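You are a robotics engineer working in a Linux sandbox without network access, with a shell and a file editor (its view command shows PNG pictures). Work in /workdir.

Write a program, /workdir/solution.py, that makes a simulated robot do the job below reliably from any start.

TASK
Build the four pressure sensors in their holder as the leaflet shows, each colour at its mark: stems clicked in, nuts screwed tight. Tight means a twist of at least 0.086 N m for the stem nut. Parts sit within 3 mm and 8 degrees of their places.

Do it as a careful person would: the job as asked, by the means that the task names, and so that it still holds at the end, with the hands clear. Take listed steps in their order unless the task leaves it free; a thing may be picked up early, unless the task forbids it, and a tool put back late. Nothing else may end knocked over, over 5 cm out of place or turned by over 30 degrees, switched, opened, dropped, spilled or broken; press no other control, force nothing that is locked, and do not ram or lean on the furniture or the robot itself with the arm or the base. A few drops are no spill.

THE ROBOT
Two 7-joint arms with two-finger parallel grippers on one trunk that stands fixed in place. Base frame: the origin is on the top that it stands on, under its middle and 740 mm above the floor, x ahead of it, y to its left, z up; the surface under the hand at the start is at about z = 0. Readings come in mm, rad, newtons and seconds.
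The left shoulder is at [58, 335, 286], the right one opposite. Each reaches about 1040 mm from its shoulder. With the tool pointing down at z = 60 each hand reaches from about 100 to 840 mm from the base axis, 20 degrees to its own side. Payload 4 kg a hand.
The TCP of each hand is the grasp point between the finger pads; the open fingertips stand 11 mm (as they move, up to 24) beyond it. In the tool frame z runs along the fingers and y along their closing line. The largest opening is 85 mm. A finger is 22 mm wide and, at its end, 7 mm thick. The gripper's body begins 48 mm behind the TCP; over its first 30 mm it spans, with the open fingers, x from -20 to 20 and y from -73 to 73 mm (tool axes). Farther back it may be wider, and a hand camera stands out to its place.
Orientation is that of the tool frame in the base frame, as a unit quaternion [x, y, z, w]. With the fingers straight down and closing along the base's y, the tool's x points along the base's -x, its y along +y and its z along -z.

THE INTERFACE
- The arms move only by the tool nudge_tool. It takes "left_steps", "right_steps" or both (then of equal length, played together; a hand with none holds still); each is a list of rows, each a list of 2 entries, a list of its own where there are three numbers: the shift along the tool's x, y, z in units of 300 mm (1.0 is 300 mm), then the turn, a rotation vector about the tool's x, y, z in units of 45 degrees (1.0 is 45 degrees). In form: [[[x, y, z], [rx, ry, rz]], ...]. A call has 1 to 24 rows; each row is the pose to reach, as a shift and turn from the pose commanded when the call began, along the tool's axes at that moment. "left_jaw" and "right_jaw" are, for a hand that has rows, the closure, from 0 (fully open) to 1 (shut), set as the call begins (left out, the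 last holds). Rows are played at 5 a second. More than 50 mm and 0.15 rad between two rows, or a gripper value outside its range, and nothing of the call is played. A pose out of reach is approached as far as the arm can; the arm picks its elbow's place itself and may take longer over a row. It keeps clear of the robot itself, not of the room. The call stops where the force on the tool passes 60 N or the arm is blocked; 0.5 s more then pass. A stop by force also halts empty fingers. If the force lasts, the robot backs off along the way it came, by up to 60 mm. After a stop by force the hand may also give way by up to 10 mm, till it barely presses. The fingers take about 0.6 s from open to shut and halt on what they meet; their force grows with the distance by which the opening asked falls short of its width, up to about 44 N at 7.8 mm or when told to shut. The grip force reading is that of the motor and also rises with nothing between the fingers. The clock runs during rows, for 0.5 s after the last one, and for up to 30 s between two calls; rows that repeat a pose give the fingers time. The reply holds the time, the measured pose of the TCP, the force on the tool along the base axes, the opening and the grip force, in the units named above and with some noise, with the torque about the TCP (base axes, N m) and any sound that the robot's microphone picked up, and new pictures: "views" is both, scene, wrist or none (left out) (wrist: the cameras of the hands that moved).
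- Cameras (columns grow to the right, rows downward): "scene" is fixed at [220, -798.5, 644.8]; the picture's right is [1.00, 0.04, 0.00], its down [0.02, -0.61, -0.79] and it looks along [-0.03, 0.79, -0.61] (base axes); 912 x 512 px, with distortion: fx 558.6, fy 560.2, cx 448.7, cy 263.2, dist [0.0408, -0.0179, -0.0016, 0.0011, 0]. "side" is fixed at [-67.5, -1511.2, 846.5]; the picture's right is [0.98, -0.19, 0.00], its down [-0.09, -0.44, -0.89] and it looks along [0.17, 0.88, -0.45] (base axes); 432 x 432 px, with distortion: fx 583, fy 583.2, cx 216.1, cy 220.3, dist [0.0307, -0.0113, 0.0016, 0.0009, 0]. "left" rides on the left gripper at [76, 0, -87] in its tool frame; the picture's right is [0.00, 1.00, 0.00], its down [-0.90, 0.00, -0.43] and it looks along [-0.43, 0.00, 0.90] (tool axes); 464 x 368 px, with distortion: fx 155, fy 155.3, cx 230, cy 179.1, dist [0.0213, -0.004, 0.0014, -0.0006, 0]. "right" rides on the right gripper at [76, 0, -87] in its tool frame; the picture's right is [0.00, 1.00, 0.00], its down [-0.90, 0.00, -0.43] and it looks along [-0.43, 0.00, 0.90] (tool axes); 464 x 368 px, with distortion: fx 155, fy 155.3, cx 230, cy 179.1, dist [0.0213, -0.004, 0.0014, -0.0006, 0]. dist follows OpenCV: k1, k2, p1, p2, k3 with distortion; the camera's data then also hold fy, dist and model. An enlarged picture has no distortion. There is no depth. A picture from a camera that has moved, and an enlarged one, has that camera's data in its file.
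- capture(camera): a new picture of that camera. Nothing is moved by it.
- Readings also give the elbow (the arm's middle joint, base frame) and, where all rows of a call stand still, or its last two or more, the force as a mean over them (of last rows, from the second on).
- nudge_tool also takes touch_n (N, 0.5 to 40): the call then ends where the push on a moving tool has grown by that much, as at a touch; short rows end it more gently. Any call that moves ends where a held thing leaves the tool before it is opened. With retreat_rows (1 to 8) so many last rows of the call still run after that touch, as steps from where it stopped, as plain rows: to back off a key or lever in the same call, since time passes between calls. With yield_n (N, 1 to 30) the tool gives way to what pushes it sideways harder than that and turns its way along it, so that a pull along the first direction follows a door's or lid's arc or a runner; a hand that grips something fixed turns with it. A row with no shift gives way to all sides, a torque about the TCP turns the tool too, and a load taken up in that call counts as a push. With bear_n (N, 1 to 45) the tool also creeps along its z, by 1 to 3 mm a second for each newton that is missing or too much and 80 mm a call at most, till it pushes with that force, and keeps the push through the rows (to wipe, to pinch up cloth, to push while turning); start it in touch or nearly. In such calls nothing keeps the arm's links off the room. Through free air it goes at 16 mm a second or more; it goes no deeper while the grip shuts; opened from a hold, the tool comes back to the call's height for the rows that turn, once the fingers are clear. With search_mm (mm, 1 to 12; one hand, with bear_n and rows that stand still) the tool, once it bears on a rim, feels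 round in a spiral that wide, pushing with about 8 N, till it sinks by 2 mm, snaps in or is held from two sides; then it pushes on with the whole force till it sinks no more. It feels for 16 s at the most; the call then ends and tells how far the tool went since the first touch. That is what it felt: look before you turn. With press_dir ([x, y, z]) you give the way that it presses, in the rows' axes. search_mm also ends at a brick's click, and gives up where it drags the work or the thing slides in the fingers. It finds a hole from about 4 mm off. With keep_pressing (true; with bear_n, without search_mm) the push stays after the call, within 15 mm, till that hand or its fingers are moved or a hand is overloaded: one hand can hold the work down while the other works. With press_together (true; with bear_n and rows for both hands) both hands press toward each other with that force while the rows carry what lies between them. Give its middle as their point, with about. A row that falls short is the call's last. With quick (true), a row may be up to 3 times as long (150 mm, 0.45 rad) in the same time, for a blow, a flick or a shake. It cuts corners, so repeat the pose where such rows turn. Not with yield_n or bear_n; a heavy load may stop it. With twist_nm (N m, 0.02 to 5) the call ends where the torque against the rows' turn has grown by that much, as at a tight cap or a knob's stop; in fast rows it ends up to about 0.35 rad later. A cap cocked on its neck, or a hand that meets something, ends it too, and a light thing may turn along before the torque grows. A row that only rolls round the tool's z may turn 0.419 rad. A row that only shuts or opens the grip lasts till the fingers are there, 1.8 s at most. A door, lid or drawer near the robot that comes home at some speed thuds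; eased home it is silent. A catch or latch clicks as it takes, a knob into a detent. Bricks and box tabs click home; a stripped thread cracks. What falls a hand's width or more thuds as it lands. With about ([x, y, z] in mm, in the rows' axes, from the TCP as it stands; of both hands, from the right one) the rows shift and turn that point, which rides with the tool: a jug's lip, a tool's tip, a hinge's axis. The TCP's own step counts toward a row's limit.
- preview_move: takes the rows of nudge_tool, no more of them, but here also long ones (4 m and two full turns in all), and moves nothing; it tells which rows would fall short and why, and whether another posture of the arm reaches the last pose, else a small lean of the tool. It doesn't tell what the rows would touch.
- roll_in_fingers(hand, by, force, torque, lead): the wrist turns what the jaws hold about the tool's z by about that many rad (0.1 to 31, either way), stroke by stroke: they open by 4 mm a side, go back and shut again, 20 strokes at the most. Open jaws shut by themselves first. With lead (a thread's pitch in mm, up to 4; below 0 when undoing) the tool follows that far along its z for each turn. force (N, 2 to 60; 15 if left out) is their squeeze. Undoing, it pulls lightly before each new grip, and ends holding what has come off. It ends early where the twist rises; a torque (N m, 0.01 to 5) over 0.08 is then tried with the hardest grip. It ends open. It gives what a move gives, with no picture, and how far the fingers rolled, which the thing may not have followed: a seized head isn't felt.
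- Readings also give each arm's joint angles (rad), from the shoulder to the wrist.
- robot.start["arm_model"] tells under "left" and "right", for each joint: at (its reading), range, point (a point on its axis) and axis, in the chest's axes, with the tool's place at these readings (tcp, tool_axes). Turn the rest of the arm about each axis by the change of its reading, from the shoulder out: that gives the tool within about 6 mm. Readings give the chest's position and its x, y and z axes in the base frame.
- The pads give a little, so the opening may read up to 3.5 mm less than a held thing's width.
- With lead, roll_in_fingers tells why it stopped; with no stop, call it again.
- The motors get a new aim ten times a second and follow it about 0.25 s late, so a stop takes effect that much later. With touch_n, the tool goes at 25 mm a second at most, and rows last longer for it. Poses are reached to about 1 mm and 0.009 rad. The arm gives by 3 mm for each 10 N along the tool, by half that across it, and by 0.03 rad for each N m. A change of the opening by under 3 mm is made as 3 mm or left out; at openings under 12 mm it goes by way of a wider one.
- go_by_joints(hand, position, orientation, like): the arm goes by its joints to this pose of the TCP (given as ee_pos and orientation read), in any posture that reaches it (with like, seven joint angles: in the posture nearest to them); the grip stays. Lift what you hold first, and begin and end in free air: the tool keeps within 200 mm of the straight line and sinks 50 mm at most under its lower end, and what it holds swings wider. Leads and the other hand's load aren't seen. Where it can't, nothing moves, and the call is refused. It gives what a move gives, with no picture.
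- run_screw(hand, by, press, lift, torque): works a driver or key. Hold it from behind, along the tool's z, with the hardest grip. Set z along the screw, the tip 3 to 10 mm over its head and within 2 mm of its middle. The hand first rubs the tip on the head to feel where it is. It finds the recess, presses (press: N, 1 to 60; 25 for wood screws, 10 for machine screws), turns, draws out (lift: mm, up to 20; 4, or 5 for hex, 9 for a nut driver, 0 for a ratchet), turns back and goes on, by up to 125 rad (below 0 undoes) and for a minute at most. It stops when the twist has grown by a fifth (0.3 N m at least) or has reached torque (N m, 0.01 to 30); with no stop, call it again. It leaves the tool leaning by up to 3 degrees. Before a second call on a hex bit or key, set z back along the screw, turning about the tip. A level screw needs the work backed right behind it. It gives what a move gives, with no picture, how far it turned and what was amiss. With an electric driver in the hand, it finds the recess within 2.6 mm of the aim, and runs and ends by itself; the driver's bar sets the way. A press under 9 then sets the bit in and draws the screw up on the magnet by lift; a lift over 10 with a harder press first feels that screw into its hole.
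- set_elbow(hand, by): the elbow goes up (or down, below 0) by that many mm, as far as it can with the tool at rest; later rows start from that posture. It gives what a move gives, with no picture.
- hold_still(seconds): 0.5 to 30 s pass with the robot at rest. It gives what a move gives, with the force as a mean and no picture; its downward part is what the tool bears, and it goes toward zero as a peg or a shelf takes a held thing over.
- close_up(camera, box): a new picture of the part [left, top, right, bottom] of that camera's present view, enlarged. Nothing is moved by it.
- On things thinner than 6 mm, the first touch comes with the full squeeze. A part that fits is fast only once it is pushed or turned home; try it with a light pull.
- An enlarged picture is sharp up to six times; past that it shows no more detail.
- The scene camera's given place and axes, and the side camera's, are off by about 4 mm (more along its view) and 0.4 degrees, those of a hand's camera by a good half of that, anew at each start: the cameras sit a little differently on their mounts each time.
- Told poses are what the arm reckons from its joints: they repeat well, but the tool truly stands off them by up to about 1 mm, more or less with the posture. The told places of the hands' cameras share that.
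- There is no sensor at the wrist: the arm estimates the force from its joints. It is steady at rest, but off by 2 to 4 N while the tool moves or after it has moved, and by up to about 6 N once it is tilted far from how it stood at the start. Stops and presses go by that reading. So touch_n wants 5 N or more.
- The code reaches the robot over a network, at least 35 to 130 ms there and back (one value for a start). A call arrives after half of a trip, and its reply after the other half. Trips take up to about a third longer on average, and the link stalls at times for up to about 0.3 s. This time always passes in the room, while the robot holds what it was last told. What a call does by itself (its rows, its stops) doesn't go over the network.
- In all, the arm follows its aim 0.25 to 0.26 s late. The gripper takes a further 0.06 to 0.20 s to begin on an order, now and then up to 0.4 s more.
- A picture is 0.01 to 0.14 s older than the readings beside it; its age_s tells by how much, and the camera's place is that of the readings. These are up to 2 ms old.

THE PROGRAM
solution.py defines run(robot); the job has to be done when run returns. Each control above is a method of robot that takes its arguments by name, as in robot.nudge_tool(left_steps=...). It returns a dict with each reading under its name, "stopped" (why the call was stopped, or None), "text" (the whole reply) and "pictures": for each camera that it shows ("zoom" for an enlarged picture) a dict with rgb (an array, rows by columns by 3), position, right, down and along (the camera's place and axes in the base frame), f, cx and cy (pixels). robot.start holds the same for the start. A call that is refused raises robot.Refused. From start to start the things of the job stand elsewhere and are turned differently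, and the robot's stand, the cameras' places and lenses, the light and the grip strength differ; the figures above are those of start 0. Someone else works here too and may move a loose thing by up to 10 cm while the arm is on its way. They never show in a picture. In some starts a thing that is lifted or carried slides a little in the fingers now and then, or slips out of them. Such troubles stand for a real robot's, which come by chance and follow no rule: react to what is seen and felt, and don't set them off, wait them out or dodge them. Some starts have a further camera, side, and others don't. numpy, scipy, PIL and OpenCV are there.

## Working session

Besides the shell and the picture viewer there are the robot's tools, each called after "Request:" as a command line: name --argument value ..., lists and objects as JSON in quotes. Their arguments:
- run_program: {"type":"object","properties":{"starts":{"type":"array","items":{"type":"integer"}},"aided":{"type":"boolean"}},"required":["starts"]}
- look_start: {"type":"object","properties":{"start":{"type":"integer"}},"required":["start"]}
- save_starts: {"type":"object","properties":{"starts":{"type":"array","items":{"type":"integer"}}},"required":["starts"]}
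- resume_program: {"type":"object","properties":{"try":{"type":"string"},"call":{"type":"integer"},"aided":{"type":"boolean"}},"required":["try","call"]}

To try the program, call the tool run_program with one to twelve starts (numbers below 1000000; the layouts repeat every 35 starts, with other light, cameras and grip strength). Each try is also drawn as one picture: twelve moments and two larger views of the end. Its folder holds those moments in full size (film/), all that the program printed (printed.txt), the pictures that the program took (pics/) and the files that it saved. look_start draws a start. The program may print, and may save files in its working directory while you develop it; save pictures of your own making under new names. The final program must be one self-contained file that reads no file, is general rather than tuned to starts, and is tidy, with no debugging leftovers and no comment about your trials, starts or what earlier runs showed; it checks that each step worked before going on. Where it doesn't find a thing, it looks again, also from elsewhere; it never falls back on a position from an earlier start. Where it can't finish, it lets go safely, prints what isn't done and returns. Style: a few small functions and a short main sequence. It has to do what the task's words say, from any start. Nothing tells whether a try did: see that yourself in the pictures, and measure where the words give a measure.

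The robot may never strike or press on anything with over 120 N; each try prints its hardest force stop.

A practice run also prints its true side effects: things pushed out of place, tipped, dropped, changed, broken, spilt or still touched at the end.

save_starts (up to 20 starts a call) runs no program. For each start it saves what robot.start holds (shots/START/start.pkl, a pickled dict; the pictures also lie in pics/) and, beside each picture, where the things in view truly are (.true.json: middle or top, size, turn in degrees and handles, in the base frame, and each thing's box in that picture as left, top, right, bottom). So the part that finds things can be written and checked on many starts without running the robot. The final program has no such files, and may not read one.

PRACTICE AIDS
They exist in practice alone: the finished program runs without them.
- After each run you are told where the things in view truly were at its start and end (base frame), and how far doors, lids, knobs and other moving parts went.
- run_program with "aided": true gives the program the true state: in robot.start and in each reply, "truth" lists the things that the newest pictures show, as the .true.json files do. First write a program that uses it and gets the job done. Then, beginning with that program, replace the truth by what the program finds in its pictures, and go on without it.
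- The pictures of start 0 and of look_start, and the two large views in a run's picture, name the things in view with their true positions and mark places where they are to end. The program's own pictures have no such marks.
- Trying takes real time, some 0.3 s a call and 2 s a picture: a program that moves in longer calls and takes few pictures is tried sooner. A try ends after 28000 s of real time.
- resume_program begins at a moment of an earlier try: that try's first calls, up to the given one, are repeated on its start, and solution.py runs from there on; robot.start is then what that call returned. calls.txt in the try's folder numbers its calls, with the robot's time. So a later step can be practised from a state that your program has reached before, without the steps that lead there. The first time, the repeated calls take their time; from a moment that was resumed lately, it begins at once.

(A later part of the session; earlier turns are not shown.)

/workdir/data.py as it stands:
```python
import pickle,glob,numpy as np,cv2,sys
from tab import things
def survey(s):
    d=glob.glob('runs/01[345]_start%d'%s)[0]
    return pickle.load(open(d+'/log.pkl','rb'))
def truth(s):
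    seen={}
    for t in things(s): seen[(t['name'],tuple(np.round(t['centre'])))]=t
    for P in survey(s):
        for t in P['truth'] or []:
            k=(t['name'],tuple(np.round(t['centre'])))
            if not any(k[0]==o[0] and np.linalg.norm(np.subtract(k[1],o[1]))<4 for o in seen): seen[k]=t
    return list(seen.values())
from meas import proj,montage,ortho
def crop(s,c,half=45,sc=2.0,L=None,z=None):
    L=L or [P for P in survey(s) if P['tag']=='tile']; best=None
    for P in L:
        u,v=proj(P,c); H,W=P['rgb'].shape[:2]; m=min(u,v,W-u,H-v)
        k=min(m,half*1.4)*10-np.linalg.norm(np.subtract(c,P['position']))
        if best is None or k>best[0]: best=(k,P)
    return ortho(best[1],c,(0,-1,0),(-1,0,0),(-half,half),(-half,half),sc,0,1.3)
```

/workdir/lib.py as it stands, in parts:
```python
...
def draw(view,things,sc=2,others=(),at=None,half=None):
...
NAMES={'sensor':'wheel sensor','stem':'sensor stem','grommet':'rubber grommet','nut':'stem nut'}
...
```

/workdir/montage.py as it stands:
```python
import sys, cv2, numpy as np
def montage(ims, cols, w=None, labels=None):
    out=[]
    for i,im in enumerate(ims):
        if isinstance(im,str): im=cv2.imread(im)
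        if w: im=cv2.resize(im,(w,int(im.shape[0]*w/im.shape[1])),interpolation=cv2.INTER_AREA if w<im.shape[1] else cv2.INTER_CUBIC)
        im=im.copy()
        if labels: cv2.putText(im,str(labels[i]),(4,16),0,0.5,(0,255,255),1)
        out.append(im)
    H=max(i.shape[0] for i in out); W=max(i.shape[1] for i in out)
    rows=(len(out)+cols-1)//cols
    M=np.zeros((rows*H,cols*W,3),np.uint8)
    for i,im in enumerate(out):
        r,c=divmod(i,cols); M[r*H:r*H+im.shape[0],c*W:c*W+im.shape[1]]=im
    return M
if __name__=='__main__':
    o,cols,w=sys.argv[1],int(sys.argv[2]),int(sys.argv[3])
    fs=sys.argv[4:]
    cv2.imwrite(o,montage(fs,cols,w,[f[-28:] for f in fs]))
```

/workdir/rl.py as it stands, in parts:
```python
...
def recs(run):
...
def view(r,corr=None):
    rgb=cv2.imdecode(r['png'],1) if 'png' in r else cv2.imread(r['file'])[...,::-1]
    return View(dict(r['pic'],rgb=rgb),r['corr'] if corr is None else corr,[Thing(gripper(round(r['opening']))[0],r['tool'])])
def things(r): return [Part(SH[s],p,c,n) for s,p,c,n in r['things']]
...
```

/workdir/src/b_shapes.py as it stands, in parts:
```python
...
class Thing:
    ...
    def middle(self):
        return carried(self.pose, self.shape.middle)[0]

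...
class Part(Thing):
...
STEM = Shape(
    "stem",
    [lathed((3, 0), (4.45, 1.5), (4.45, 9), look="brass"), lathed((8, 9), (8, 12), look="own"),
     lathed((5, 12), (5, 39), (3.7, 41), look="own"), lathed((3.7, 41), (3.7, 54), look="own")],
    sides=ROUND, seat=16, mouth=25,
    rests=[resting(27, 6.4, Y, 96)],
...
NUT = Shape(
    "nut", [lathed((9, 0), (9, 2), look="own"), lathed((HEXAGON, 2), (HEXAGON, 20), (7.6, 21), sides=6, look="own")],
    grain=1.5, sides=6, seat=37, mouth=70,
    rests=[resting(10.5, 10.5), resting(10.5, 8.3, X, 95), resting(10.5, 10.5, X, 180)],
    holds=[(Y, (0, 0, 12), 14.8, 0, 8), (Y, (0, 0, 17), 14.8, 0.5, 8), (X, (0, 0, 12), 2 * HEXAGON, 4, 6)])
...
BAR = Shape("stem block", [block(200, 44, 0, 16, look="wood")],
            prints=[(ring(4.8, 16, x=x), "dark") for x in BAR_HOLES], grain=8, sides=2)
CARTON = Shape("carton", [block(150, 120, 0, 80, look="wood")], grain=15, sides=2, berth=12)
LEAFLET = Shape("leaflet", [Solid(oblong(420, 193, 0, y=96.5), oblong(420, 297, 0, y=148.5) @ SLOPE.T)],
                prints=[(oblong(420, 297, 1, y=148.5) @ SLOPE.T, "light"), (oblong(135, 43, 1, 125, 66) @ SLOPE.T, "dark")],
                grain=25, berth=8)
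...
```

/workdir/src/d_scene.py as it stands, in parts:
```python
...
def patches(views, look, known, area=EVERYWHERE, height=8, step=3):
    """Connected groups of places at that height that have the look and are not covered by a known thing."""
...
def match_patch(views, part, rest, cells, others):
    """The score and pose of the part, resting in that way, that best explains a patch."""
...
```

```bash
cd /workdir && cat src/f_*.py; cat dev/wrap.py dev/fast.py mk
```

```text
# ---------------------------------------------------------------- looking

HIGH, CLOSE = 350, 120      # heights of the TCP for a survey and for a close look
TILES = [(left, top, left + 132, top + 105) for left in (108, 224) for top in (0, 89)]


def viewpoints(target, height):
    """Tool poses at that height in which the camera has the target straight ahead, clear of the fingers."""
    leans = np.vstack([turn(X, span(-30, 30, 15) * DEG), turn(Y, np.array([-30, -15, 15, 30]) * DEG)])
    poses = shifted((spins(ROUND)[:, None] @ DOWN @ frame(leans)).reshape(-1, 4, 4), target) @ frame(origin=-76 * X)
    return shifted(poses, poses[:, :3, 2] * ((height - poses[:, 2, 3]) / poses[:, 2, 2])[:, None])


def prepare(cell):
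    """Finds how the hands' cameras sit, and takes the hands out of each other's way."""
    for arm in cell.arms:
        arm.move(raised(arm.aim, HIGH - arm.aim[2, 3]))
        views = [arm.picture(carried(arm.pose, face), 9) for face, _ in pad_faces(arm.opening).prints]
        arm.correction = calibrate(views, arm.pose, arm.opening)
        arm.move(*arm.crossing(arm.aim, arm.parking, straight=False), arm.parking)


def scan(cell, spot, facing):
    """A wide picture of the table round a spot, and four enlarged ones."""
    options = viewpoints(spot * [1, 1, 0], HIGH)[:, None]
    arm, _ = cell.go_to_best(options, options[:, 0, :3, 0] @ facing,
                             lambda arm, index: arm.crowding(options[index], arm.opening, cell.others()))
    return arm.close_up((0, 0, *arm.lens.rgb.shape[1::-1])), [arm.close_up(box) for box in TILES]


def meet_holder(cell):
    """Finds the holder and lists the parts that its marks ask for."""
    for spot in grid([380, 600], [-50, 250, -350], [0]):
        tiles = scan(cell, spot, X)[1]
        cell.holder.pose = find_holder(tiles)
        if cell.holder.pose is not None:
            break
    else:
        raise Trouble("the holder is not to be seen")
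    for colour, x in zip(find_marks(tiles, cell.holder), POCKETS):
        cell.marks.append(Thing(MARK, cell.holder.pose @ frame(origin=(x, MARK_ROW, 7.3)), colour))
        cell.parts.append(Part(SENSOR, None, colour, f"{colour} sensor", cell.holder,
                               frame(turn(UP, 90 * DEG), (x, 0, SENSOR.seat))))
    for shape, sensor in list(product((STEM, GROMMET, NUT), cell.parts)):
        cell.parts.append(Part(shape, None, "dark" if shape is GROMMET else sensor.colour, f"{sensor.name}'s {shape.name}",
                               sensor, raised(frame(), shape.seat - SENSOR.seat), cell.parts[-len(POCKETS)]))


def survey(cell, spots, facing, least):
    """Looks over the spots for all things whose places are not known."""
    wide, tiles = zip(*[scan(cell, spot, facing) for spot in spots])
    tiles = sum(tiles, [])
    if cell.leaflet.pose is None:
        cell.leaflet.pose = find_leaflet(wide, cell.holder)
    for thing, views in (cell.bar, tiles), (cell.carton, wide):
        if thing.pose is None:
            thing.pose = find_wooden(views, thing.shape, cell.others())
    for part in sorted(cell.parts, key=lambda part: -part.shape.radius):
        if part.pose is None:
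            score, pose = find_part(tiles, part, cell.others(), cell.decoys)
            part.pose = pose if score > least else None


def survey_table(cell, swing=0.0):
    spots = np.array([(x, y, 0) for x in (-310, 10, 330) for y in (-170, 50)])
    survey(cell, carried(cell.holder.pose, spots), turn(UP, swing) @ cell.holder.pose[:3, 1], 0.35)


def look_closely(cell, thing):
    """Two close views of a thing's place, from points some way apart."""
    spot, others = np.minimum(thing.middle, [np.inf, np.inf, 25]), cell.others(thing)
    options = viewpoints(spot, CLOSE)[:, None] @ frame(origin=[-38 * Y, 38 * Y])
    around = spot + ring(thing.shape.radius, 0, 6)

    def penalty(arm, index):
        eyes = (options[index] @ arm.lens.pose)[:, :3, 3]
        return arm.crowding(options[index], arm.opening, others) + 4 * np.mean([hidden(eye, around, others) for eye in eyes])

    arm, index = cell.go_to_best(options, abs(options[:, 0, :3, 1] @ thing.pose[:3, 2]), penalty)
    first = arm.picture(spot[None], 65)
    arm.move(options[index, 1])
    return [first, arm.picture(spot[None], 65)]


def measure_holder(cell):
    track(look_closely(cell, cell.marks[0]) + look_closely(cell, cell.marks[-1]), cell.holder, cell.others(cell.holder))


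def inspect(cell, part):
    """Measures a part and its neighbours from close by; tells whether it is there."""
    views, spot, others = look_closely(cell, part), part.middle * [1, 1, 0], cell.others(part)
    for other in cell.bar, *cell.parts:
        if other in others and other.distance(spot[None])[0] < 55:
            track(views, other, cell.others(other))
    score, pose = find_part(views, part, others, cell.decoys, spot[:2, None] + [-50, 50])
    if score < max(0.45, (part.shape is GROMMET) * 0.65 - 0.04 * part.attempts):
        cell.doubt(part)
        return False
    part.pose = settle(views, part.at(pose), others)
    return True


def locate(cell, part):
    """Finds a loose part: where it was last seen, else round there, else anywhere on the table."""
    if part.pose is not None:
        spot = part.middle
        if inspect(cell, part):
            return
        survey(cell, [spot], cell.holder.pose[:3, 1], 0.5)
    if part.pose is None or not inspect(cell, part):
        survey_table(cell, next(cell.swings))
        if part.pose is None or not inspect(cell, part):
            raise Trouble("it is not to be seen")


# ---------------------------------------------------------------- picking and placing

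APPROACH = 38               # height over a grip from which the hand takes its last look
NUDGES = [(0, 0), (0, 0), (1.7, 0), (-1.7, 0), (3.4, 0), (-3.4, 0), (0, 1.5), (0, -1.5)]


def transfers(cell, part, pose, goals, extras=0):
    """The grips on a part at that pose, their widths, and what each costs if the part is to go to one of the goals."""
    tools, widths, drawbacks = grasps(part.shape)
    grips, others = spins(part.shape.sides)[:, None] @ tools, cell.others(part)
    picks = pose @ grips
    tips = picks[..., 2, 3] + fingertip(widths) * picks[..., 2, 2] - 11 * abs(picks[..., 2, 0])
    spin, kind = np.nonzero((picks[..., 2, 2] < -0.37) & (abs(picks[..., 2, 1]) < 0.25) & (tips > 0))
    kinds, rank = np.unique(kind, return_inverse=True)
    picks, places = picks[spin, kind], goals @ tools[kinds, None]
    ends = {arm: extras + arm.effort(places) for arm in cell.arms}

    @lru_cache(None)
    def end_penalty(arm, k):
        total, _ = cheapest(ends[arm][k], lambda goal: arm.crowding(places[k, goal], widths[kinds[k]] + SPREAD, others))
        return total - ends[arm][k].min()

    def penalty(arm, index):
        crowding = 2 * arm.crowding(picks[index], widths[kind[index]] + 4, others)
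        return crowding if np.isinf(crowding) else crowding + end_penalty(arm, rank[index])

    costs = drawbacks[kind] + [ends[arm].min(1)[rank] for arm in cell.arms]
    return grips[spin, kind], widths[kind], (np.stack([raised(picks, APPROACH), picks], 1), costs, penalty)


def destinations(cell, part):
    """First the poses in which a part is seated; then poses on a free spot, with the cost of seating it from each."""
    seats = part.goal @ spins(2 if part.shape is SENSOR else ROUND)
    yield True, seats, 0
    spots = grid(span(100, 700, 20), span(-400, 400, 20), [0])
    room = np.min([thing.distance(spots + 5 * UP) - 15 * thing.shape.berth
                   for thing in cell.others(part) if thing.shape is not TABLE], 0)
    effort = sum(arm.effort(frame(arm.parking[:3, :3], spots + 25 * UP)).clip(0, 3) for arm in cell.arms)
    spot = spots[np.argmax(room.clip(None, 70) - 10 * effort - norm(spots - part.middle, axis=1) / 30 - 5 * cell.outside(spots))]
    spares = np.vstack([shifted(spins(12) @ rest, spot) for rest in part.shape.rests])
    yield False, spares, np.minimum([cell.best(*transfers(cell, part, spare, seats)[2])[0] for spare in spares], 20)
    yield False, raised(spares, 12), 0


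def reach_for(cell, part):
    """Takes a hand over the part, for the grip that best suits both ends of its way; gives arm, grip and width."""
    for seated, goals, extras in destinations(cell, part):
        grips, widths, choice = transfers(cell, part, part.pose, goals, extras)
        with suppress(NoWay):
            arm, index = cell.go_to_best(*choice, limit=9 + 5 * part.attempts if seated else np.inf)
            room = arm.clearance(raised(part.pose @ grips[index], 6), widths[index] + 4, cell.others(part))
            arm.grip(widths[index] + np.clip(room + 2, 4, 12))
            return arm, grips[index], widths[index]
    raise Trouble("no hand can get at it")


def pick(cell, part):
    arm, grip, width = reach_for(cell, part)
    if track([arm.picture(part.corners, 10)], part, cell.others(part)) < 0.25:
        raise Trouble("it is no longer there")
    tool = part.pose @ grip
    arm.move(shifted(tool, APPROACH * (UP - tool[2, 1] * tool[:3, 1])))
    if arm.lower(tool) < 2.5:
        if cell.readings["stopped"]:
            arm.move(raised(arm.aim, 1))
        arm.grip(width - (2.3 if part.shape is GROMMET else 9))
        if cell.readings[f"{arm.side}_grip_force"] < 0.9:
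            cell.decoys.append(part.pose)
        elif -3.5 < arm.opening - width < 2.8:
            arm.part, arm.hold, arm.width = part, shifted(inv(grip), local(arm.pose, tool[:3, 3]) * [1, 0, 1]), width
            return arm
        arm.grip(max(width, arm.opening) + 5)
    arm.shunned.append(tool)
    raise Trouble("the fingers did not get hold of it")


def carry(cell, arm, may_seat=True):
    """Takes the held part over its seat, or else over a free spot; gives the pose to lower it to, and which it is."""
    part, others = arm.part, cell.others(arm.part)
    for seated, goals, extras in islice(destinations(cell, part), not may_seat, None):
        places = goals @ inv(arm.hold)
        options = np.stack([raised(places, 20 + seated * (part.shape.mouth - part.shape.seat)), places], 1)
        with suppress(NoWay):
            _, index = cell.go_to_best(options, extras,
                                       lambda arm, index: arm.crowding(raised(places[index], 4), arm.opening + SPREAD, others))
            return goals[index], seated
    raise Trouble("there is no way to put it down")


def insert(cell, arm, goal, nudge):
    """Looks at the held part and its seat, and lowers it in, a little aside by the nudge; lets go if it goes in."""
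    part, depth = arm.part, arm.part.shape.mouth - arm.part.shape.seat
    seat = inv(part.base.pose) @ goal
    view = arm.picture(np.vstack([part.corners, ring(30, 20) + goal[:3, 3] * [1, 1, 0]]), 6)
    if part.base is not cell.holder:
        track([view], part.base, cell.others(part.base))
    track_held(view, part, arm.pose)
    across = unit(arm.pose[:3, 1] * [1, 1, 0])
    tool = shifted(part.base.pose @ seat @ inv(arm.hold), nudge[0] * np.cross(across, UP) + nudge[1] * across)
    if angle_between(tool, arm.aim) > 4 * DEG:
        return
    arm.move(raised(tool, depth + 5))
    entered = tool[2, 3] + max(0.55 * depth, depth - 10)
    arm.lower(raised(tool, -3))
    if part.shape in (SENSOR, STEM) and arm.pose[2, 3] > entered:
        arm.lower(raised(tool, -3), 2 * TOUCH)
        if arm.pose[2, 3] > entered:
            arm.feel_in()
    if arm.pose[2, 3] < entered:
        arm.release()
        part.pose, part.placed = part.goal, True
    else:
        arm.move(raised(arm.aim, 20))


def fetch(cell, part):
    locate(cell, part)
    arm = pick(cell, part)
    try:
        for nudge in NUDGES:
            goal, seated = carry(cell, arm)
            insert(cell, arm, goal, nudge) if seated else arm.put_down()
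            if not arm.part:
                return
        raise Trouble("it does not go in")
    finally:
        if arm.part:
            with suppress(Trouble):
                carry(cell, arm, may_seat=False)
            arm.put_down()


# ---------------------------------------------------------------- pressing and screwing

TORQUE = 0.14               # N m, well over the 0.086 asked for
PITCH = 1.0


def stand_over(cell, part, tips, opening, sweep=0.0):
    """Takes a hand upright over a placed part, with room to roll; gives it and its pose with the tips at that height."""
    sensor = part if part.shape is SENSOR else part.base
    others = [thing for thing in cell.others(sensor) if norm((thing.middle - sensor.middle)[:2]) > 8]
    rolls = frame(turn(UP, np.r_[0, span(-sweep, sweep, 25 * DEG)]))
    poses = raised(spins(ROUND)[:, None] @ DOWN @ rolls, tips + fingertip(opening) - SENSOR.seat)
    lows, lift = sensor.pose @ poses, 85 - tips
    arm, index = cell.go_to_best(np.hstack([raised(lows[:, :1], lift), lows]), 0,
                                 lambda arm, index: arm.crowding(lows[index], opening, others))
    arm.grip(opening)
    if track([arm.picture(sensor.corners, 8)], sensor, cell.others(sensor)) < 0.25:
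        raise Trouble("its sensor is not to be seen")
    arm.move(raised(sensor.pose @ poses[index, 0], 12 if part is sensor else lift - 8))
    return arm, sensor.pose @ poses[index, 0]


def press(cell, part):
    """Feels with the fingertips that the part's top is as low as it should be, and presses it home if need be."""
    opening, forces = {SENSOR: (0, [12]), STEM: (0, [22, 40]), GROMMET: (13.5, [15, 30]), NUT: (10.5, [])}[part.shape]
    arm, tool = stand_over(cell, part, part.shape.seat + part.shape.height, opening)
    arm.lower(raised(tool, -5))
    for force in forces:
        if arm.pose[2, 3] - tool[2, 3] > (-2.5 if part.shape is STEM and not cell.snapped else 2):
            arm.lower(raised(tool, -18), force)
    excess = arm.pose[2, 3] - tool[2, 3]
    arm.move(raised(arm.aim, 25))
    if abs(excess) > 2.5:
        part.placed = False
        raise Trouble(f"its top is {excess:.0f} mm off its height")
    if part.shape is STEM and not cell.snapped:
        raise Trouble("it has not clicked")


def screw(cell, part):
    """Turns the nut down its thread until it has taken the torque twice running."""
    arm, tool = stand_over(cell, part, NUT.seat + 11, 25, 50 * DEG)
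    if arm.lower(tool) > 3:
        raise Trouble("the fingers did not get round it")
    tight = 0
    for _ in range(12):
        stopped = arm.call("roll_in_fingers", hand=arm.side, by=2 * np.pi, lead=PITCH, torque=TORQUE)
        if "nothing" in stopped:
            arm.grip(25)
            part.placed = False
            raise Trouble("it is not on its stem")
        tight = (tight + 1) * ("torque asked" in stopped)
        if tight == 2:
            return
        arm.move(frame(arm.aim[:3, :3], tool[:3, 3]))
    raise Trouble("it does not get tight")


# ---------------------------------------------------------------- the job

def build_in(cell, part):
    """One attempt at a part; one that is only put down for a better grip stays to be done."""
    if not part.placed:
        cell.snapped = False
        fetch(cell, part)
    if part.placed:
        if part.shape is NUT:
            screw(cell, part)
        press(cell, part)
        part.done = True


def build_step(cell, parts):
    for part in parts * 8:
        try:
            if not part.done and (part.after is None or part.after.done):
                build_in(cell, part)
        except Trouble as trouble:
            print(f"{part.name}: {trouble}")
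        part.attempts += 1


def run(robot):
    cell = Cell(robot)
    try:
        prepare(cell)
        meet_holder(cell)
        survey_table(cell)
        measure_holder(cell)
        for shape in SENSOR, STEM, GROMMET, NUT:
            build_step(cell, [part for part in cell.parts if part.shape is shape])
        for arm in cell.arms:
            arm.park()
    except (Trouble, robot.Refused) as trouble:
        print(f"stopped: {trouble}")
    print("not done:", ", ".join(part.name for part in cell.parts if not part.done) or "nothing")


# ================================================================ DEV WRAPPER
import pickle as _pk, time as _tm, os as _os, traceback as _tb
np.set_printoptions(precision=1, suppress=True, linewidth=200)
_S = dict(n=0, depth=0, truth=[], cell=None, t=0.0, fn=[], tt={})
_NAMES = {'sensor': 'wheel sensor', 'stem': 'sensor stem', 'grommet': 'rubber grommet', 'nut': 'stem nut'}
_SH = {x.name: x for x in (SENSOR, STEM, NUT, GROMMET, HOLDER, BAR, CARTON, LEAFLET, MARK, TABLE, TRUNK, COLUMN)}
def _p(*a): print('%4d %6.1f ' % (_S['n'], _S['t']) + '  ' * _S['depth'] + ' '.join(map(str, a)), flush=True, file=_S['f'])
def _err(th):
    if th.pose is None: return 'None'
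    s = '%s ax%s' % (th.middle, np.array2string(th.pose[:3, 0 if th.shape.sides <= 2 else 2], precision=2))
    c = [t for t in _S['truth'] if t['name'] == _NAMES.get(th.shape.name)]
    if c: s += ' ERR%s' % min((th.middle - t['centre'] for t in c), key=norm)
    return s
def _r(v):
    if isinstance(v, Thing): return (getattr(v, 'name', '') or v.shape.name)
    if isinstance(v, Arm): return v.side
    if isinstance(v, (float, np.floating)): return '%.2f' % v
    if isinstance(v, np.ndarray): return str(v[:3, 3]) if v.shape == (4, 4) else '<>' if v.size > 4 else str(v)
    if isinstance(v, tuple): return ','.join(map(_r, v))
    if isinstance(v, (int, str, bool, np.bool_, np.integer)): return str(v)
    return ''
def _dump(cell): return [(t.shape.name, None if t.pose is None else t.pose.copy(), t.colour, getattr(t, 'name', '')) for t in cell.others()]
class _Robot:
    def __init__(s, r): s.r, s.start, s.Refused = r, r.start, r.Refused; s.log = open('log.pkl', 'wb')
    def __getattr__(s, name):
        def f(**k):
            _S['n'] += 1
            try: r = getattr(s.r, name)(**k)
            except s.r.Refused as e: _p('REFUSED', name, e); raise
            _S['t'] = r.get('time_s', _S['t']); c = _S['cell']
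            if r.get('truth') and r.get('pictures'): _S['truth'] = r['truth']
            h = k.get('hand') or k.get('camera') or ('left' if 'left_steps' in k else 'right')
            if name == 'close_up':
                a = c.arms[h == 'right'] if h in ('left', 'right') else c.arms[0]
                _pk.dump(dict(n=_S['n'], fn=list(_S['fn']), hand=h, pic={x: y for x, y in r['pictures']['zoom'].items() if x != 'rgb'}, corr=a.correction, tool=a.pose, opening=a.opening, things=_dump(c), truth=r.get('truth'), held=a.part and a.part.name), s.log); s.log.flush()
            elif name == 'preview_move':
                if 'fall short' in r['text']: _p('. preview', r['text'][:260].replace('\n', ' '))
            elif name != 'capture':
                o = {x: round(y, 2) if isinstance(y, float) else y for x, y in k.items() if not x.endswith('steps') and x not in ('hand', 'press_dir')}
                extra = [l[:230] for l in r['text'].split('\n') if l.strip() and name != 'set_elbow' and not l.startswith(('time_s', 'left_', 'right_', 'chest', 'truth', 'left joints', 'right joints', 'stops so far'))]
                _p('.', name[:5], h[0], len(k.get(h + '_steps', [])), o or '', np.array(r[h + '_ee_pos']), 'F', np.array(r[h + '_contact_force']), 'Tz %.2f o%.1f g%.0f' % (r[h + '_torque'][2], r[h + '_opening'], r[h + '_grip_force']), ' | '.join(extra))
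            return r
        return f
def _trace(name):
    g = globals()[name]
    def f(*a, **k):
        th = next((x for x in a if isinstance(x, Thing)), None); quiet = name in ('track', 'track_held', 'find_part', 'settle')
        if name == 'build_in':
            c = a[0]; _pk.dump(dict(things=[(x.pose) for x in (c.holder, c.leaflet, c.bar, c.carton)], marks=[(m.pose, m.colour) for m in c.marks], corr=[x.correction for x in c.arms],
                parts=[{x: (y.name if isinstance(y, Shape) else ('#', (c.parts + [c.holder]).index(y)) if isinstance(y, Thing) else y) for x, y in vars(p).items()} for p in c.parts]), open('state_%d.pkl' % _S['n'], 'wb'))
        if not quiet: _p('>', name, _r(th))
        _S['depth'] += 1; _S['fn'].append(name + ':' + _r(th)); t0 = _tm.process_time()
        try: out = g(*a, **k)
        except Trouble as e:
            if not hasattr(e, 'seen'): _p('TROUBLE', e); e.seen = 1; _S['troubles'] = _S.get('troubles', 0) + 1
            if _S['troubles'] > globals().get('_MAXT', 12) and name == 'build_in': raise SystemError('dev stop')
            raise
        finally: _S['depth'] -= 1; _S['fn'].pop(); dt = _tm.process_time() - t0; _S['tt'][name] = _S['tt'].get(name, 0) + dt
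        if name == 'track_held': _p('  prior', _err(th))
        if name in ('track_held', 'settle'): th = th.at(out)
        if name == 'find_part': th = th.at(out[1])
        if quiet or out is not None: _p('<', name, _r(th), _r(out), _err(th) if th and quiet else '', 'cpu%.1f' % dt if dt > 1 else '')
        if name in ('reach_for', 'carry', 'stand_over'):
            arm = next((x for x in a if isinstance(x, Arm)), None) or out[0]; _p('  tilt %.0f' % (np.arccos(-arm.pose[2, 2].clip(-1, 1)) / DEG), 'q', np.array2string(np.array(arm.cell.readings[arm.side + '_joint angles']), precision=2))
        return out
    globals()[name] = f
for _n in 'prepare meet_holder survey inspect reach_for pick carry put_down insert stand_over press screw build_in track track_held find_part settle'.split() + globals().get('_MORE', []):
    if _n in globals(): _trace(_n)
_run, _init = run, Cell.__init__
def _cinit(s, r): _S['cell'] = s; _init(s, r)
Cell.__init__ = _cinit
def run(robot):
    global prepare, meet_holder, survey_table, measure_holder
    _S['f'] = open('log.txt', 'w')
    if robot.start['time_s'] > 1:
        st = _pk.load(open(open('/workdir/tmp/resume.txt').read().strip(), 'rb')); keep = survey_table
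        def prepare(c):
            for x, p in zip((c.holder, c.leaflet, c.bar, c.carton), st['things']): x.pose = p
            c.marks += [Thing(MARK, *m) for m in st['marks']]
            for a, k in zip(c.arms, st['corr']): a.correction = k
            c.parts += [Part(SENSOR) for _ in st['parts']]
            for p, d in zip(c.parts, st['parts']):
                for x, y in d.items(): setattr(p, x, _SH[y] if x == 'shape' else (c.parts + [c.holder])[y[1]] if isinstance(y, tuple) and y[0] == '#' else y)
        def meet_holder(c): pass
        def measure_holder(c): pass
        def survey_table(c):
            global survey_table
            survey_table = keep
    t0 = _tm.time()
    try: _run(_Robot(robot))
    except Exception: _p('CRASH', _tb.format_exc()); print('CRASH', _tb.format_exc().strip().split('\n')[-1][:150])
    print('calls %d sim %.0f real %.0f cpu %.0f' % (_S['n'], _S['t'], _tm.time() - t0, _tm.process_time()), {k: round(v) for k, v in _S['tt'].items() if v > 15})

def screw(cell, part): pass
_press = press
def press(cell, part):
    if part.shape is not NUT: _press(cell, part)
#!/bin/bash
cd /workdir
if [ "$1" = final ]; then cat src/*.py > solution.py; else cat src/*.py dev/wrap.py $1 > solution.py; fi
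python3 -c "import solution" && wc -l solution.py
```

```bash
cd /workdir && cat ed.py fake.py t_plan.py rl.py lg tb; ls runs | tail -15; nproc
```

```text
import glob
def sub(old,new,n=1):
    hits=[p for p in glob.glob('/workdir/src/*.py') if old in open(p).read()]
    assert len(hits)==1 and open(hits[0]).read().count(old)==n,(old[:70],hits,[open(h).read().count(old) for h in hits])
    s=open(hits[0]).read(); open(hits[0],'w').write(s.replace(old,new))
def redef(name,new,indent=''):
    "replace a whole def/class (new='' deletes it)"
    import re
    pat=re.compile(r'^%s(?:def|class) %s[(:].*?(?=^ {0,%d}\S|\Z)'%(indent,name,len(indent)),re.S|re.M)
    hits=[p for p in glob.glob('/workdir/src/*.py') if pat.search(open(p).read())]; assert len(hits)==1,(name,hits)
    s=open(hits[0]).read(); assert len(pat.findall(s))==1,name; m=pat.search(s); tail=m.group(0)[len(m.group(0).rstrip('\n')):]
    open(hits[0],'w').write(s[:m.start()]+(new.strip('\n')+tail if new else '')+s[m.end():])
def meth(name,new): redef(name,new,'    ')
# offline stand-in for the robot: ideal kinematics, no pictures
from lib import *
class Fake:
    class Refused(Exception): pass
    def __init__(s,n):
        s.start=pickle.load(open('shots/%d/start.pkl'%n,'rb')); s.r=dict(s.start); s.rows=0; s.cell=None; s.trace=[]
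    def capture(s,camera): return s.start
    def preview_move(s,**k): return {'text':'ok'}
    def nudge_tool(s,**k):
        s.r=dict(s.r,text='',stopped=None)
        for i,h in enumerate(('left','right')):
            if h+'_steps' not in k: continue
            st=np.array(k[h+'_steps']); assert len(st)<=24; s.rows+=len(st)
            T=frame(Rot.from_quat(s.r[h+'_orientation']).as_matrix(),s.r[h+'_ee_pos'])
            P=T@frame(Rot.from_rotvec(st[:,1]*45*DEG).as_matrix(),st[:,0]*300); A=np.vstack([T[None],P]); s.trace+=list(P)
            assert gap_between(A[1:],A[:-1]).max()<50 and angle_between(A[1:],A[:-1]).max()<0.15,(gap_between(A[1:],A[:-1]).max(),angle_between(A[1:],A[:-1]).max())
            L=s.cell.arms[i].links
            s.r[h+'_ee_pos']=list(P[-1,:3,3]); s.r[h+'_orientation']=list(Rot.from_matrix(P[-1,:3,:3]).as_quat()); s.r[h+"_elbow"]=L.forward(L.postures(P[-1]))[0]; s.r[h+'_joint angles']=[0]*6+[L.roll_sign*L.postures(P[-1])[-1]]
            if h+'_jaw' in k: s.r[h+'_opening']=85*(1-k[h+'_jaw'])
        return s.r
def make(n):
    f=Fake(n); c=f.cell=Cell(f); T=scene(n)
    for t in T:
        for x in (c.holder,c.leaflet,c.bar,c.carton):
            if x.shape is t.shape: x.pose=t.pose
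    c.marks=[t for t in T if t.shape is MARK]
    for m,x in zip(c.marks,POCKETS): c.parts.append(Part(SENSOR,None,m.colour,m.colour+' sensor',c.holder,frame(turn(UP,90*DEG),(x,0,8))))
    for sh,se in list(product((STEM,GROMMET,NUT),c.parts)): c.parts.append(Part(sh,None,'dark' if sh is GROMMET else se.colour,se.colour+' '+sh.name,se,raised(frame(),sh.seat-8)))
    for p in c.parts:
        t=next((t for t in T if t.shape is p.shape and t.colour==p.colour),None)
        if t: p.pose=t.pose; T.remove(t)
    for a in c.arms: a.move(raised(a.pose,350-a.pose[2,3])); a.move(*a.crossing(a.aim,a.parking,False),a.parking)
    return c
def from_rec(run,n):
    import rl
    R=rl.recs(run); r=R[min(k for k in R if k>=n)]; c=make(int(run[9:])%35)
    for s,p,col,name in r['things']:
        for x in (c.holder,c.leaflet,c.bar,c.carton):
            if x.shape.name==s: x.pose=p
        for x in c.parts:
            if name and x.name==name.replace("sensor's ",''): x.pose=p
    return c,{p.name:p for p in c.parts}
import os; os.environ['OMP_NUM_THREADS']=os.environ['OPENBLAS_NUM_THREADS']='1'
from fake import *
from multiprocessing import Pool
verbose='v' in sys.argv; stems='s' in sys.argv
def job(n):
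    c=make(n); out=[]; t00=time.time(); ns=0
    for sh in (SENSOR,STEM) if stems else (SENSOR,STEM,GROMMET,NUT):
      for p in [p for p in c.parts if p.shape is sh and p.pose is not None]*3:
        if stems and sh is SENSOR: p.pose=p.goal; p.done=True
        if p.done or getattr(p,'fails',0)>1: continue
        t0=time.time(); stage='reach'
        try:
            at=p.middle
            arm,g,w=reach_for(c,p); tool=p.pose@g; cl=arm.clearance(raised(tool,6),w+4,c.others(p)); e1=arm.effort(tool)
            arm.move(tool); arm.grip(w); arm.part,arm.hold=p,inv(g); stage='carry'; k=len(c.robot.trace)
            goal,seated=carry(c,arm); top=max((T@arm.hold)[2,3] for T in c.robot.trace[k:]); arm.move(goal@g); e2=arm.effort(arm.pose); t2=np.arccos(-arm.pose[2,2].clip(-1,1))/DEG; arm.release()
            msg='  %s %s %s w%.0f tilt %.0f/%.0f eff %.1f/%.1f clr %.1f top %.0f %s'%(p.name,at.round(),arm.side,w,np.arccos(-tool[2,2].clip(-1,1))/DEG,t2,e1,e2,cl,top,'' if seated else 'STAGED')
            if seated:
                p.placed=p.done=True; stage='over'
                arm,tool=stand_over(c,p,*((48,25,240*DEG) if sh is NUT else (sh.seat+sh.height,0))); arm.move(tool)
            else: ns+=1; p.st=getattr(p,'st',0)+1
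            if verbose or (not seated and p.st>1) or cl<2.5 or e1+e2>6 or top>200 or time.time()-t0>15: out.append(msg+' %.1fs'%(time.time()-t0))
        except Trouble as e:
            out.append('  FAIL %s %s %s %s %.1fs'%(p.name,at.round(),stage,e,time.time()-t0)); p.fails=getattr(p,'fails',0)+1
            for a in c.arms: a.part=None
        p.attempts+=1
    if out: print(n,"staged",ns,'%.0fs'%(time.time()-t00),*['\n'+o for o in out],flush=True)
import lib
lib.track=lambda *a,**k:1; Arm.picture=lambda *a:None
Pool(2).map(job,eval(sys.argv[1]),1)
from lib import *
import glob,os,json
SH={x.name:x for x in (SENSOR,STEM,NUT,GROMMET,HOLDER,BAR,CARTON,LEAFLET,MARK,TABLE,TRUNK,COLUMN)}
def recs(run):
    f=open('runs/%s/log.pkl'%run,'rb'); out={}
    while True:
        try: r=pickle.load(f)
        except EOFError: break
        r['run']=run; out[r['n']]=r
    fs=sorted(glob.glob('runs/%s/pics/*_zoom.png'%run),key=lambda p:int(os.path.basename(p).split('_')[0]))
    for r,p in zip(out.values(),fs): r['file']=p
    return out
def view(r,corr=None):
    rgb=cv2.imdecode(r['png'],1) if 'png' in r else cv2.imread(r['file'])[...,::-1]
    return View(dict(r['pic'],rgb=rgb),r['corr'] if corr is None else corr,[Thing(gripper(round(r['opening']))[0],r['tool'])])
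def things(r): return [Part(SH[s],p,c,n) for s,p,c,n in r['things']]
def named(r,name): return next(t for t in things(r) if (t.name or t.shape.name)==name)
def err(r,t):
    c=[x for x in r['truth'] or [] if x['name']==NAMES.get(t.shape.name)]
    return min((t.middle-x['centre'] for x in c),key=norm) if c else np.full(3,np.nan)
#!/bin/bash
# lg run from to
awk -v a=$2 -v b=$3 '$1>=a && $1<=b' runs/$1/log.txt | sed -e 's/stopped in row \([0-9]*\) ([a-z]* hand): the force on the tool changed.*/TOUCH\1/; s/; the commanded.*//; s/  */ /g; s/\[ /[/g' | cut -c1-${4:-150}
#!/bin/bash
# tb run pattern before [after] [max] [width]
grep -m${5:-1} -B$3 -A${4:-0} -E "$2" runs/$1/log.txt | sed -e 's/stopped in row \([0-9]*\) ([a-z]* hand): the force on the tool changed.*/TOUCH\1/; s/; the commanded.*//; s/  */ /g; s/\[ /[/g' -e "s/'//g; s/ sensor's//" | cut -c1-${6:-170}
018_start10
018_start26
018_start5
019_start1
019_start10
019_start26
019_start5
020_start0
020_start13
020_start2
020_start22
020_start23
020_start3
020_start4
020_start9
2
```

View /workdir/tmp/m.png

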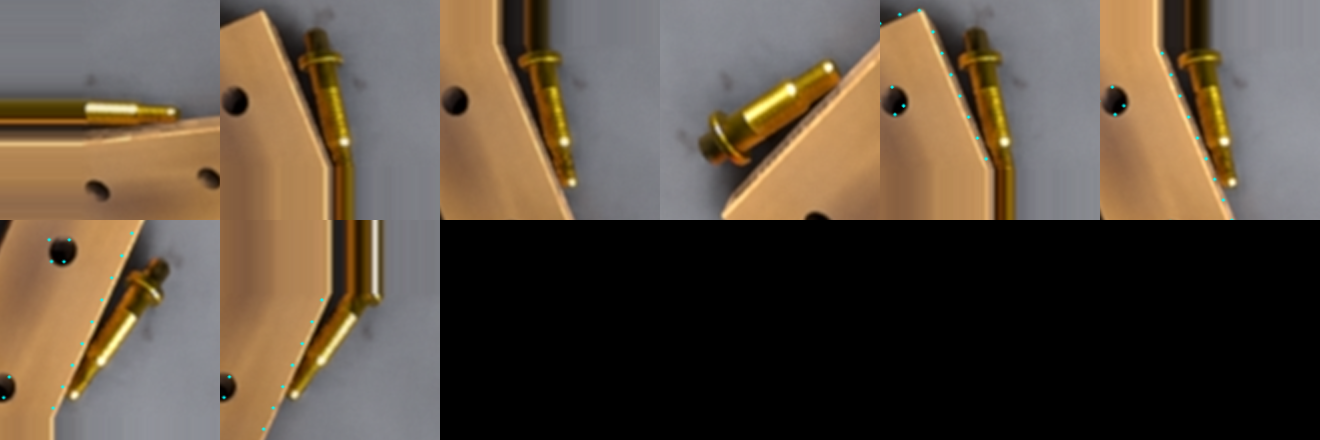

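```bash
cd /workdir && cat lib.py; cat tmp/a.py | head -40
```

```text
import glob as _g
for _f in sorted(_g.glob('/workdir/src/*.py')): exec(compile(open(_f).read(),_f,'exec'))
import pickle,time,sys
from data import survey as survey_log,truth
from montage import montage
np.set_printoptions(precision=2,suppress=True,linewidth=170)
def draw(view,things,sc=2,others=(),at=None,half=None):
    im=cv2.resize(np.uint8(view.rgb[...,::-1]),None,fx=sc,fy=sc,interpolation=cv2.INTER_CUBIC)
    for t in things:
        if t is None or t.pose is None: continue
        for look,p,o,seen in view.outline(t,[x for x in others if x is not t]):
            for (u,v),k in zip(view.pixels(p),seen):
                if abs(u)<5000 and abs(v)<5000: cv2.circle(im,(int(((u+.5)*sc-.5)*16),int(((v+.5)*sc-.5)*16)),16,(255,255,0) if k else (255,0,255),-1,cv2.LINE_AA,4)
    if at is not None:
        u,v=view.pixels(np.array(at,float)); im=cv2.getRectSubPix(im,(2*half,2*half),(float(u*sc),float(v*sc)))
    return im
def load_views(s):
    L=survey_log(s); corr={}
    for h in ('left','right'):
        corr[h]=pickle.load(open('tmp/padcorr.pkl','rb'))[2*s+(h=='right')]
    V={k:[View(P,corr[P['hand']],[Thing(gripper(85)[0],frame(P['R'],P['p']))]) for P in L if P['tag']==k] for k in('wide','tile')}
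    return V['wide'],V['tile'],corr
NAMES={'sensor':'wheel sensor','stem':'sensor stem','grommet':'rubber grommet','nut':'stem nut'}
def scene(s):
    S={x.name:x for x in (SENSOR,STEM,NUT,GROMMET,HOLDER,BAR,CARTON,LEAFLET,MARK)}
    return [Thing(S[n],p,c) for n,p,c in pickle.load(open('tmp/scene%d.pkl'%s,'rb'))]
Thing.__repr__=Part.__repr__=lambda s:getattr(s,'name','') or s.colour+' '+s.shape.name
Shape.__repr__=lambda s:s.name
from fake import *
from rl import *
P=[]
for s in range(35):
    h=scene(s)[0]; P+=[(*local(h.pose,np.array(t['centre'],float))[:2],*t['centre'][:2]) for t in truth(s) if t['name'] in NAMES.values()]
P=np.array(P); print(np.quantile(P,[0,.01,.05,.95,.99,1],axis=0))
c,N=from_rec('020_start2',303); p=N['yellow stem']; print(p.middle,p.pose[:3,2])
for seated,goals,extras in destinations(c,p):
    g,w,(opt,costs,pen)=transfers(c,p,p.pose,goals,extras)
    for k,a in enumerate(c.arms):
        st=a.links.strain(a.links.postures(opt)).max(1); ok=np.flatnonzero(np.isfinite(a.effort(opt).max(1)+costs[k])); print(seated,a.side,len(opt),len(ok),np.sort(st)[:3],a.links.postures(opt)[st.argmin(),1])
        print([(w[i],round(np.arccos(-opt[i,1,2,2])/DEG),round(a.clearance(opt[i,1],w[i]+4,c.others(p)),1)) for i in ok[:12]])
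        if len(ok): print({repr(t):round(a.clearance(opt[ok[0],1],w[ok[0]]+4,[t]),1) for t in c.others(p) if a.clearance(opt[ok[0],1],w[ok[0]]+4,[t])<10})
R=recs('020_start23'); ims=[]
for r in R.values():
    v=view(r); q=np.array([291,-424,6.])
    if r['fn'] and 'survey' in r['fn'][-1] and v.f>200 and v.shows(q): ims.append(draw(v,[t for t in things(r) if t.shape is BAR],2,at=q,half=110)); print(r['n'],v.eye,v.hidden(q[None]))
cv2.imwrite('tmp/m.png',montage(ims,6))
```

```bash
cd /workdir && cat > tmp/a.py <<'E'
from fake import *
from rl import *
R=recs('020_start23'); q=np.array([291,-424,6.])
ns=[n for n,r in R.items() if r['fn'] and 'survey' in r['fn'][-1]]
print(ns[:70])
V=[view(R[n]) for n in ns[:30]]; tiles=[v for v in V if v.f>200]
r=R[min(k for k in R if k>ns[29])]; oth=things(r); print(oth)
part=Part(STEM,None,'yellow','ys')
alike=[o for o in oth if o.shape.berth or o.colour=='yellow']
for o in alike: print(o,o.middle)
for cells in patches(tiles,'yellow',[o for o in alike if o.shape is not STEM]):
    print(len(cells),cells.mean(0),match_patch(tiles,part,STEM.rests[0],cells,[o for o in oth if not (o.colour=='yellow' and o.shape in (STEM,NUT))])[0] if len(cells)<600 else '')
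E
python3 - < tmp/a.py | head -50
```

```text
[28, 29, 30, 31, 32, 36, 37, 38, 39, 40, 48, 49, 50, 51, 52, 55, 56, 57, 58, 59, 62, 63, 64, 65, 66, 69, 70, 71, 72, 73, 216, 217, 218, 219, 220, 223, 224, 225, 226, 227, 232, 233, 234, 235, 236, 239, 240, 241, 242, 243, 246, 247, 248, 249, 250, 253, 254, 255, 256, 257]
[dark table, dark trunk, dark column, dark column, dark holder, dark leaflet, dark stem block, dark carton, red mark, yellow mark, green mark, blue mark, red sensor, yellow sensor, green sensor, blue sensor, red sensor's stem, green sensor's stem, blue sensor's stem, red sensor's grommet, yellow sensor's grommet, green sensor's grommet, blue sensor's grommet, red sensor's nut, yellow sensor's nut, green sensor's nut, blue sensor's nut]
dark trunk [-64.  -0. 475.]
dark column [  60.  -330.   167.5]
dark column [ 60.  330.  167.5]
dark leaflet [602.44 -76.67 132.31]
dark carton [ 279.5  -340.41   40.  ]
yellow mark [331.05   5.31   7.8 ]
yellow sensor [231.62 299.74   8.5 ]
yellow sensor's nut [ 227.08 -205.72   10.5 ]
6 [ 416.5 -302.5    8. ] 0.0
10 [ 429.6 -231.     8. ] 0.0
```

```bash
cd /workdir && cat > tmp/a.py <<'E'
from fake import *
from rl import *
for run in sorted(os.listdir('runs'))[-12:]:
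    R=recs(run); r=R[min(k for k in R if 'survey' not in ''.join(R[k]['fn']) and k>60)]; s=int(run[9:])
    print(run,[(t.shape.name,t.middle.round()) for t in things(r) if t.shape in (BAR,CARTON)],[(t['name'],np.round(t.get('centre',t.get('top')))) for t in truth(s) if t['name'] not in NAMES.values() and ('block' in t['name'] or 'carton' in t['name'])])
R=recs('020_start23')
ns=[n for n,r in R.items() if r['fn'] and 'survey' in r['fn'][-1]]
r=R[min(k for k in R if k>ns[29])]; oth=things(r)
cv2.imwrite('tmp/m.png',montage([draw(view(R[n]),[t for t in oth if t.shape in (BAR,CARTON,LEAFLET)],1) for n in ns[:30:5]],3))
print(set(t['name'] for s in range(35) for t in truth(s)))
E
python3 - < tmp/a.py | cut -c1-330
```

```text
019_start1 [('stem block', array([ 370., -269.,    8.]))] []
019_start10 [('stem block', array([ 393., -405.,    8.]))] []
019_start26 [('stem block', array([ 366., -368.,    8.])), ('carton', array([ 844., -368.,   40.]))] []
019_start5 [('stem block', array([ 362., -229.,    8.]))] []
020_start0 [('stem block', array([ 309., -312.,    8.]))] []
020_start13 [('stem block', array([ 369., -371.,    8.]))] []
020_start2 [('stem block', array([820.,  21.,   8.]))] []
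020_start22 [('stem block', array([ 369., -220.,    8.]))] []
020_start23 [('stem block', array([ 330., -366.,    8.])), ('carton', array([ 279., -340.,   40.]))] []
020_start3 [('stem block', array([ 377., -373.,    8.]))] []
020_start4 [('stem block', array([ 395., -330.,    8.]))] []
020_start9 [('stem block', array([ 370., -370.,    8.]))] []
{'sensor stem', 'rubber grommet', 'stem nut', 'wheel sensor'}
```

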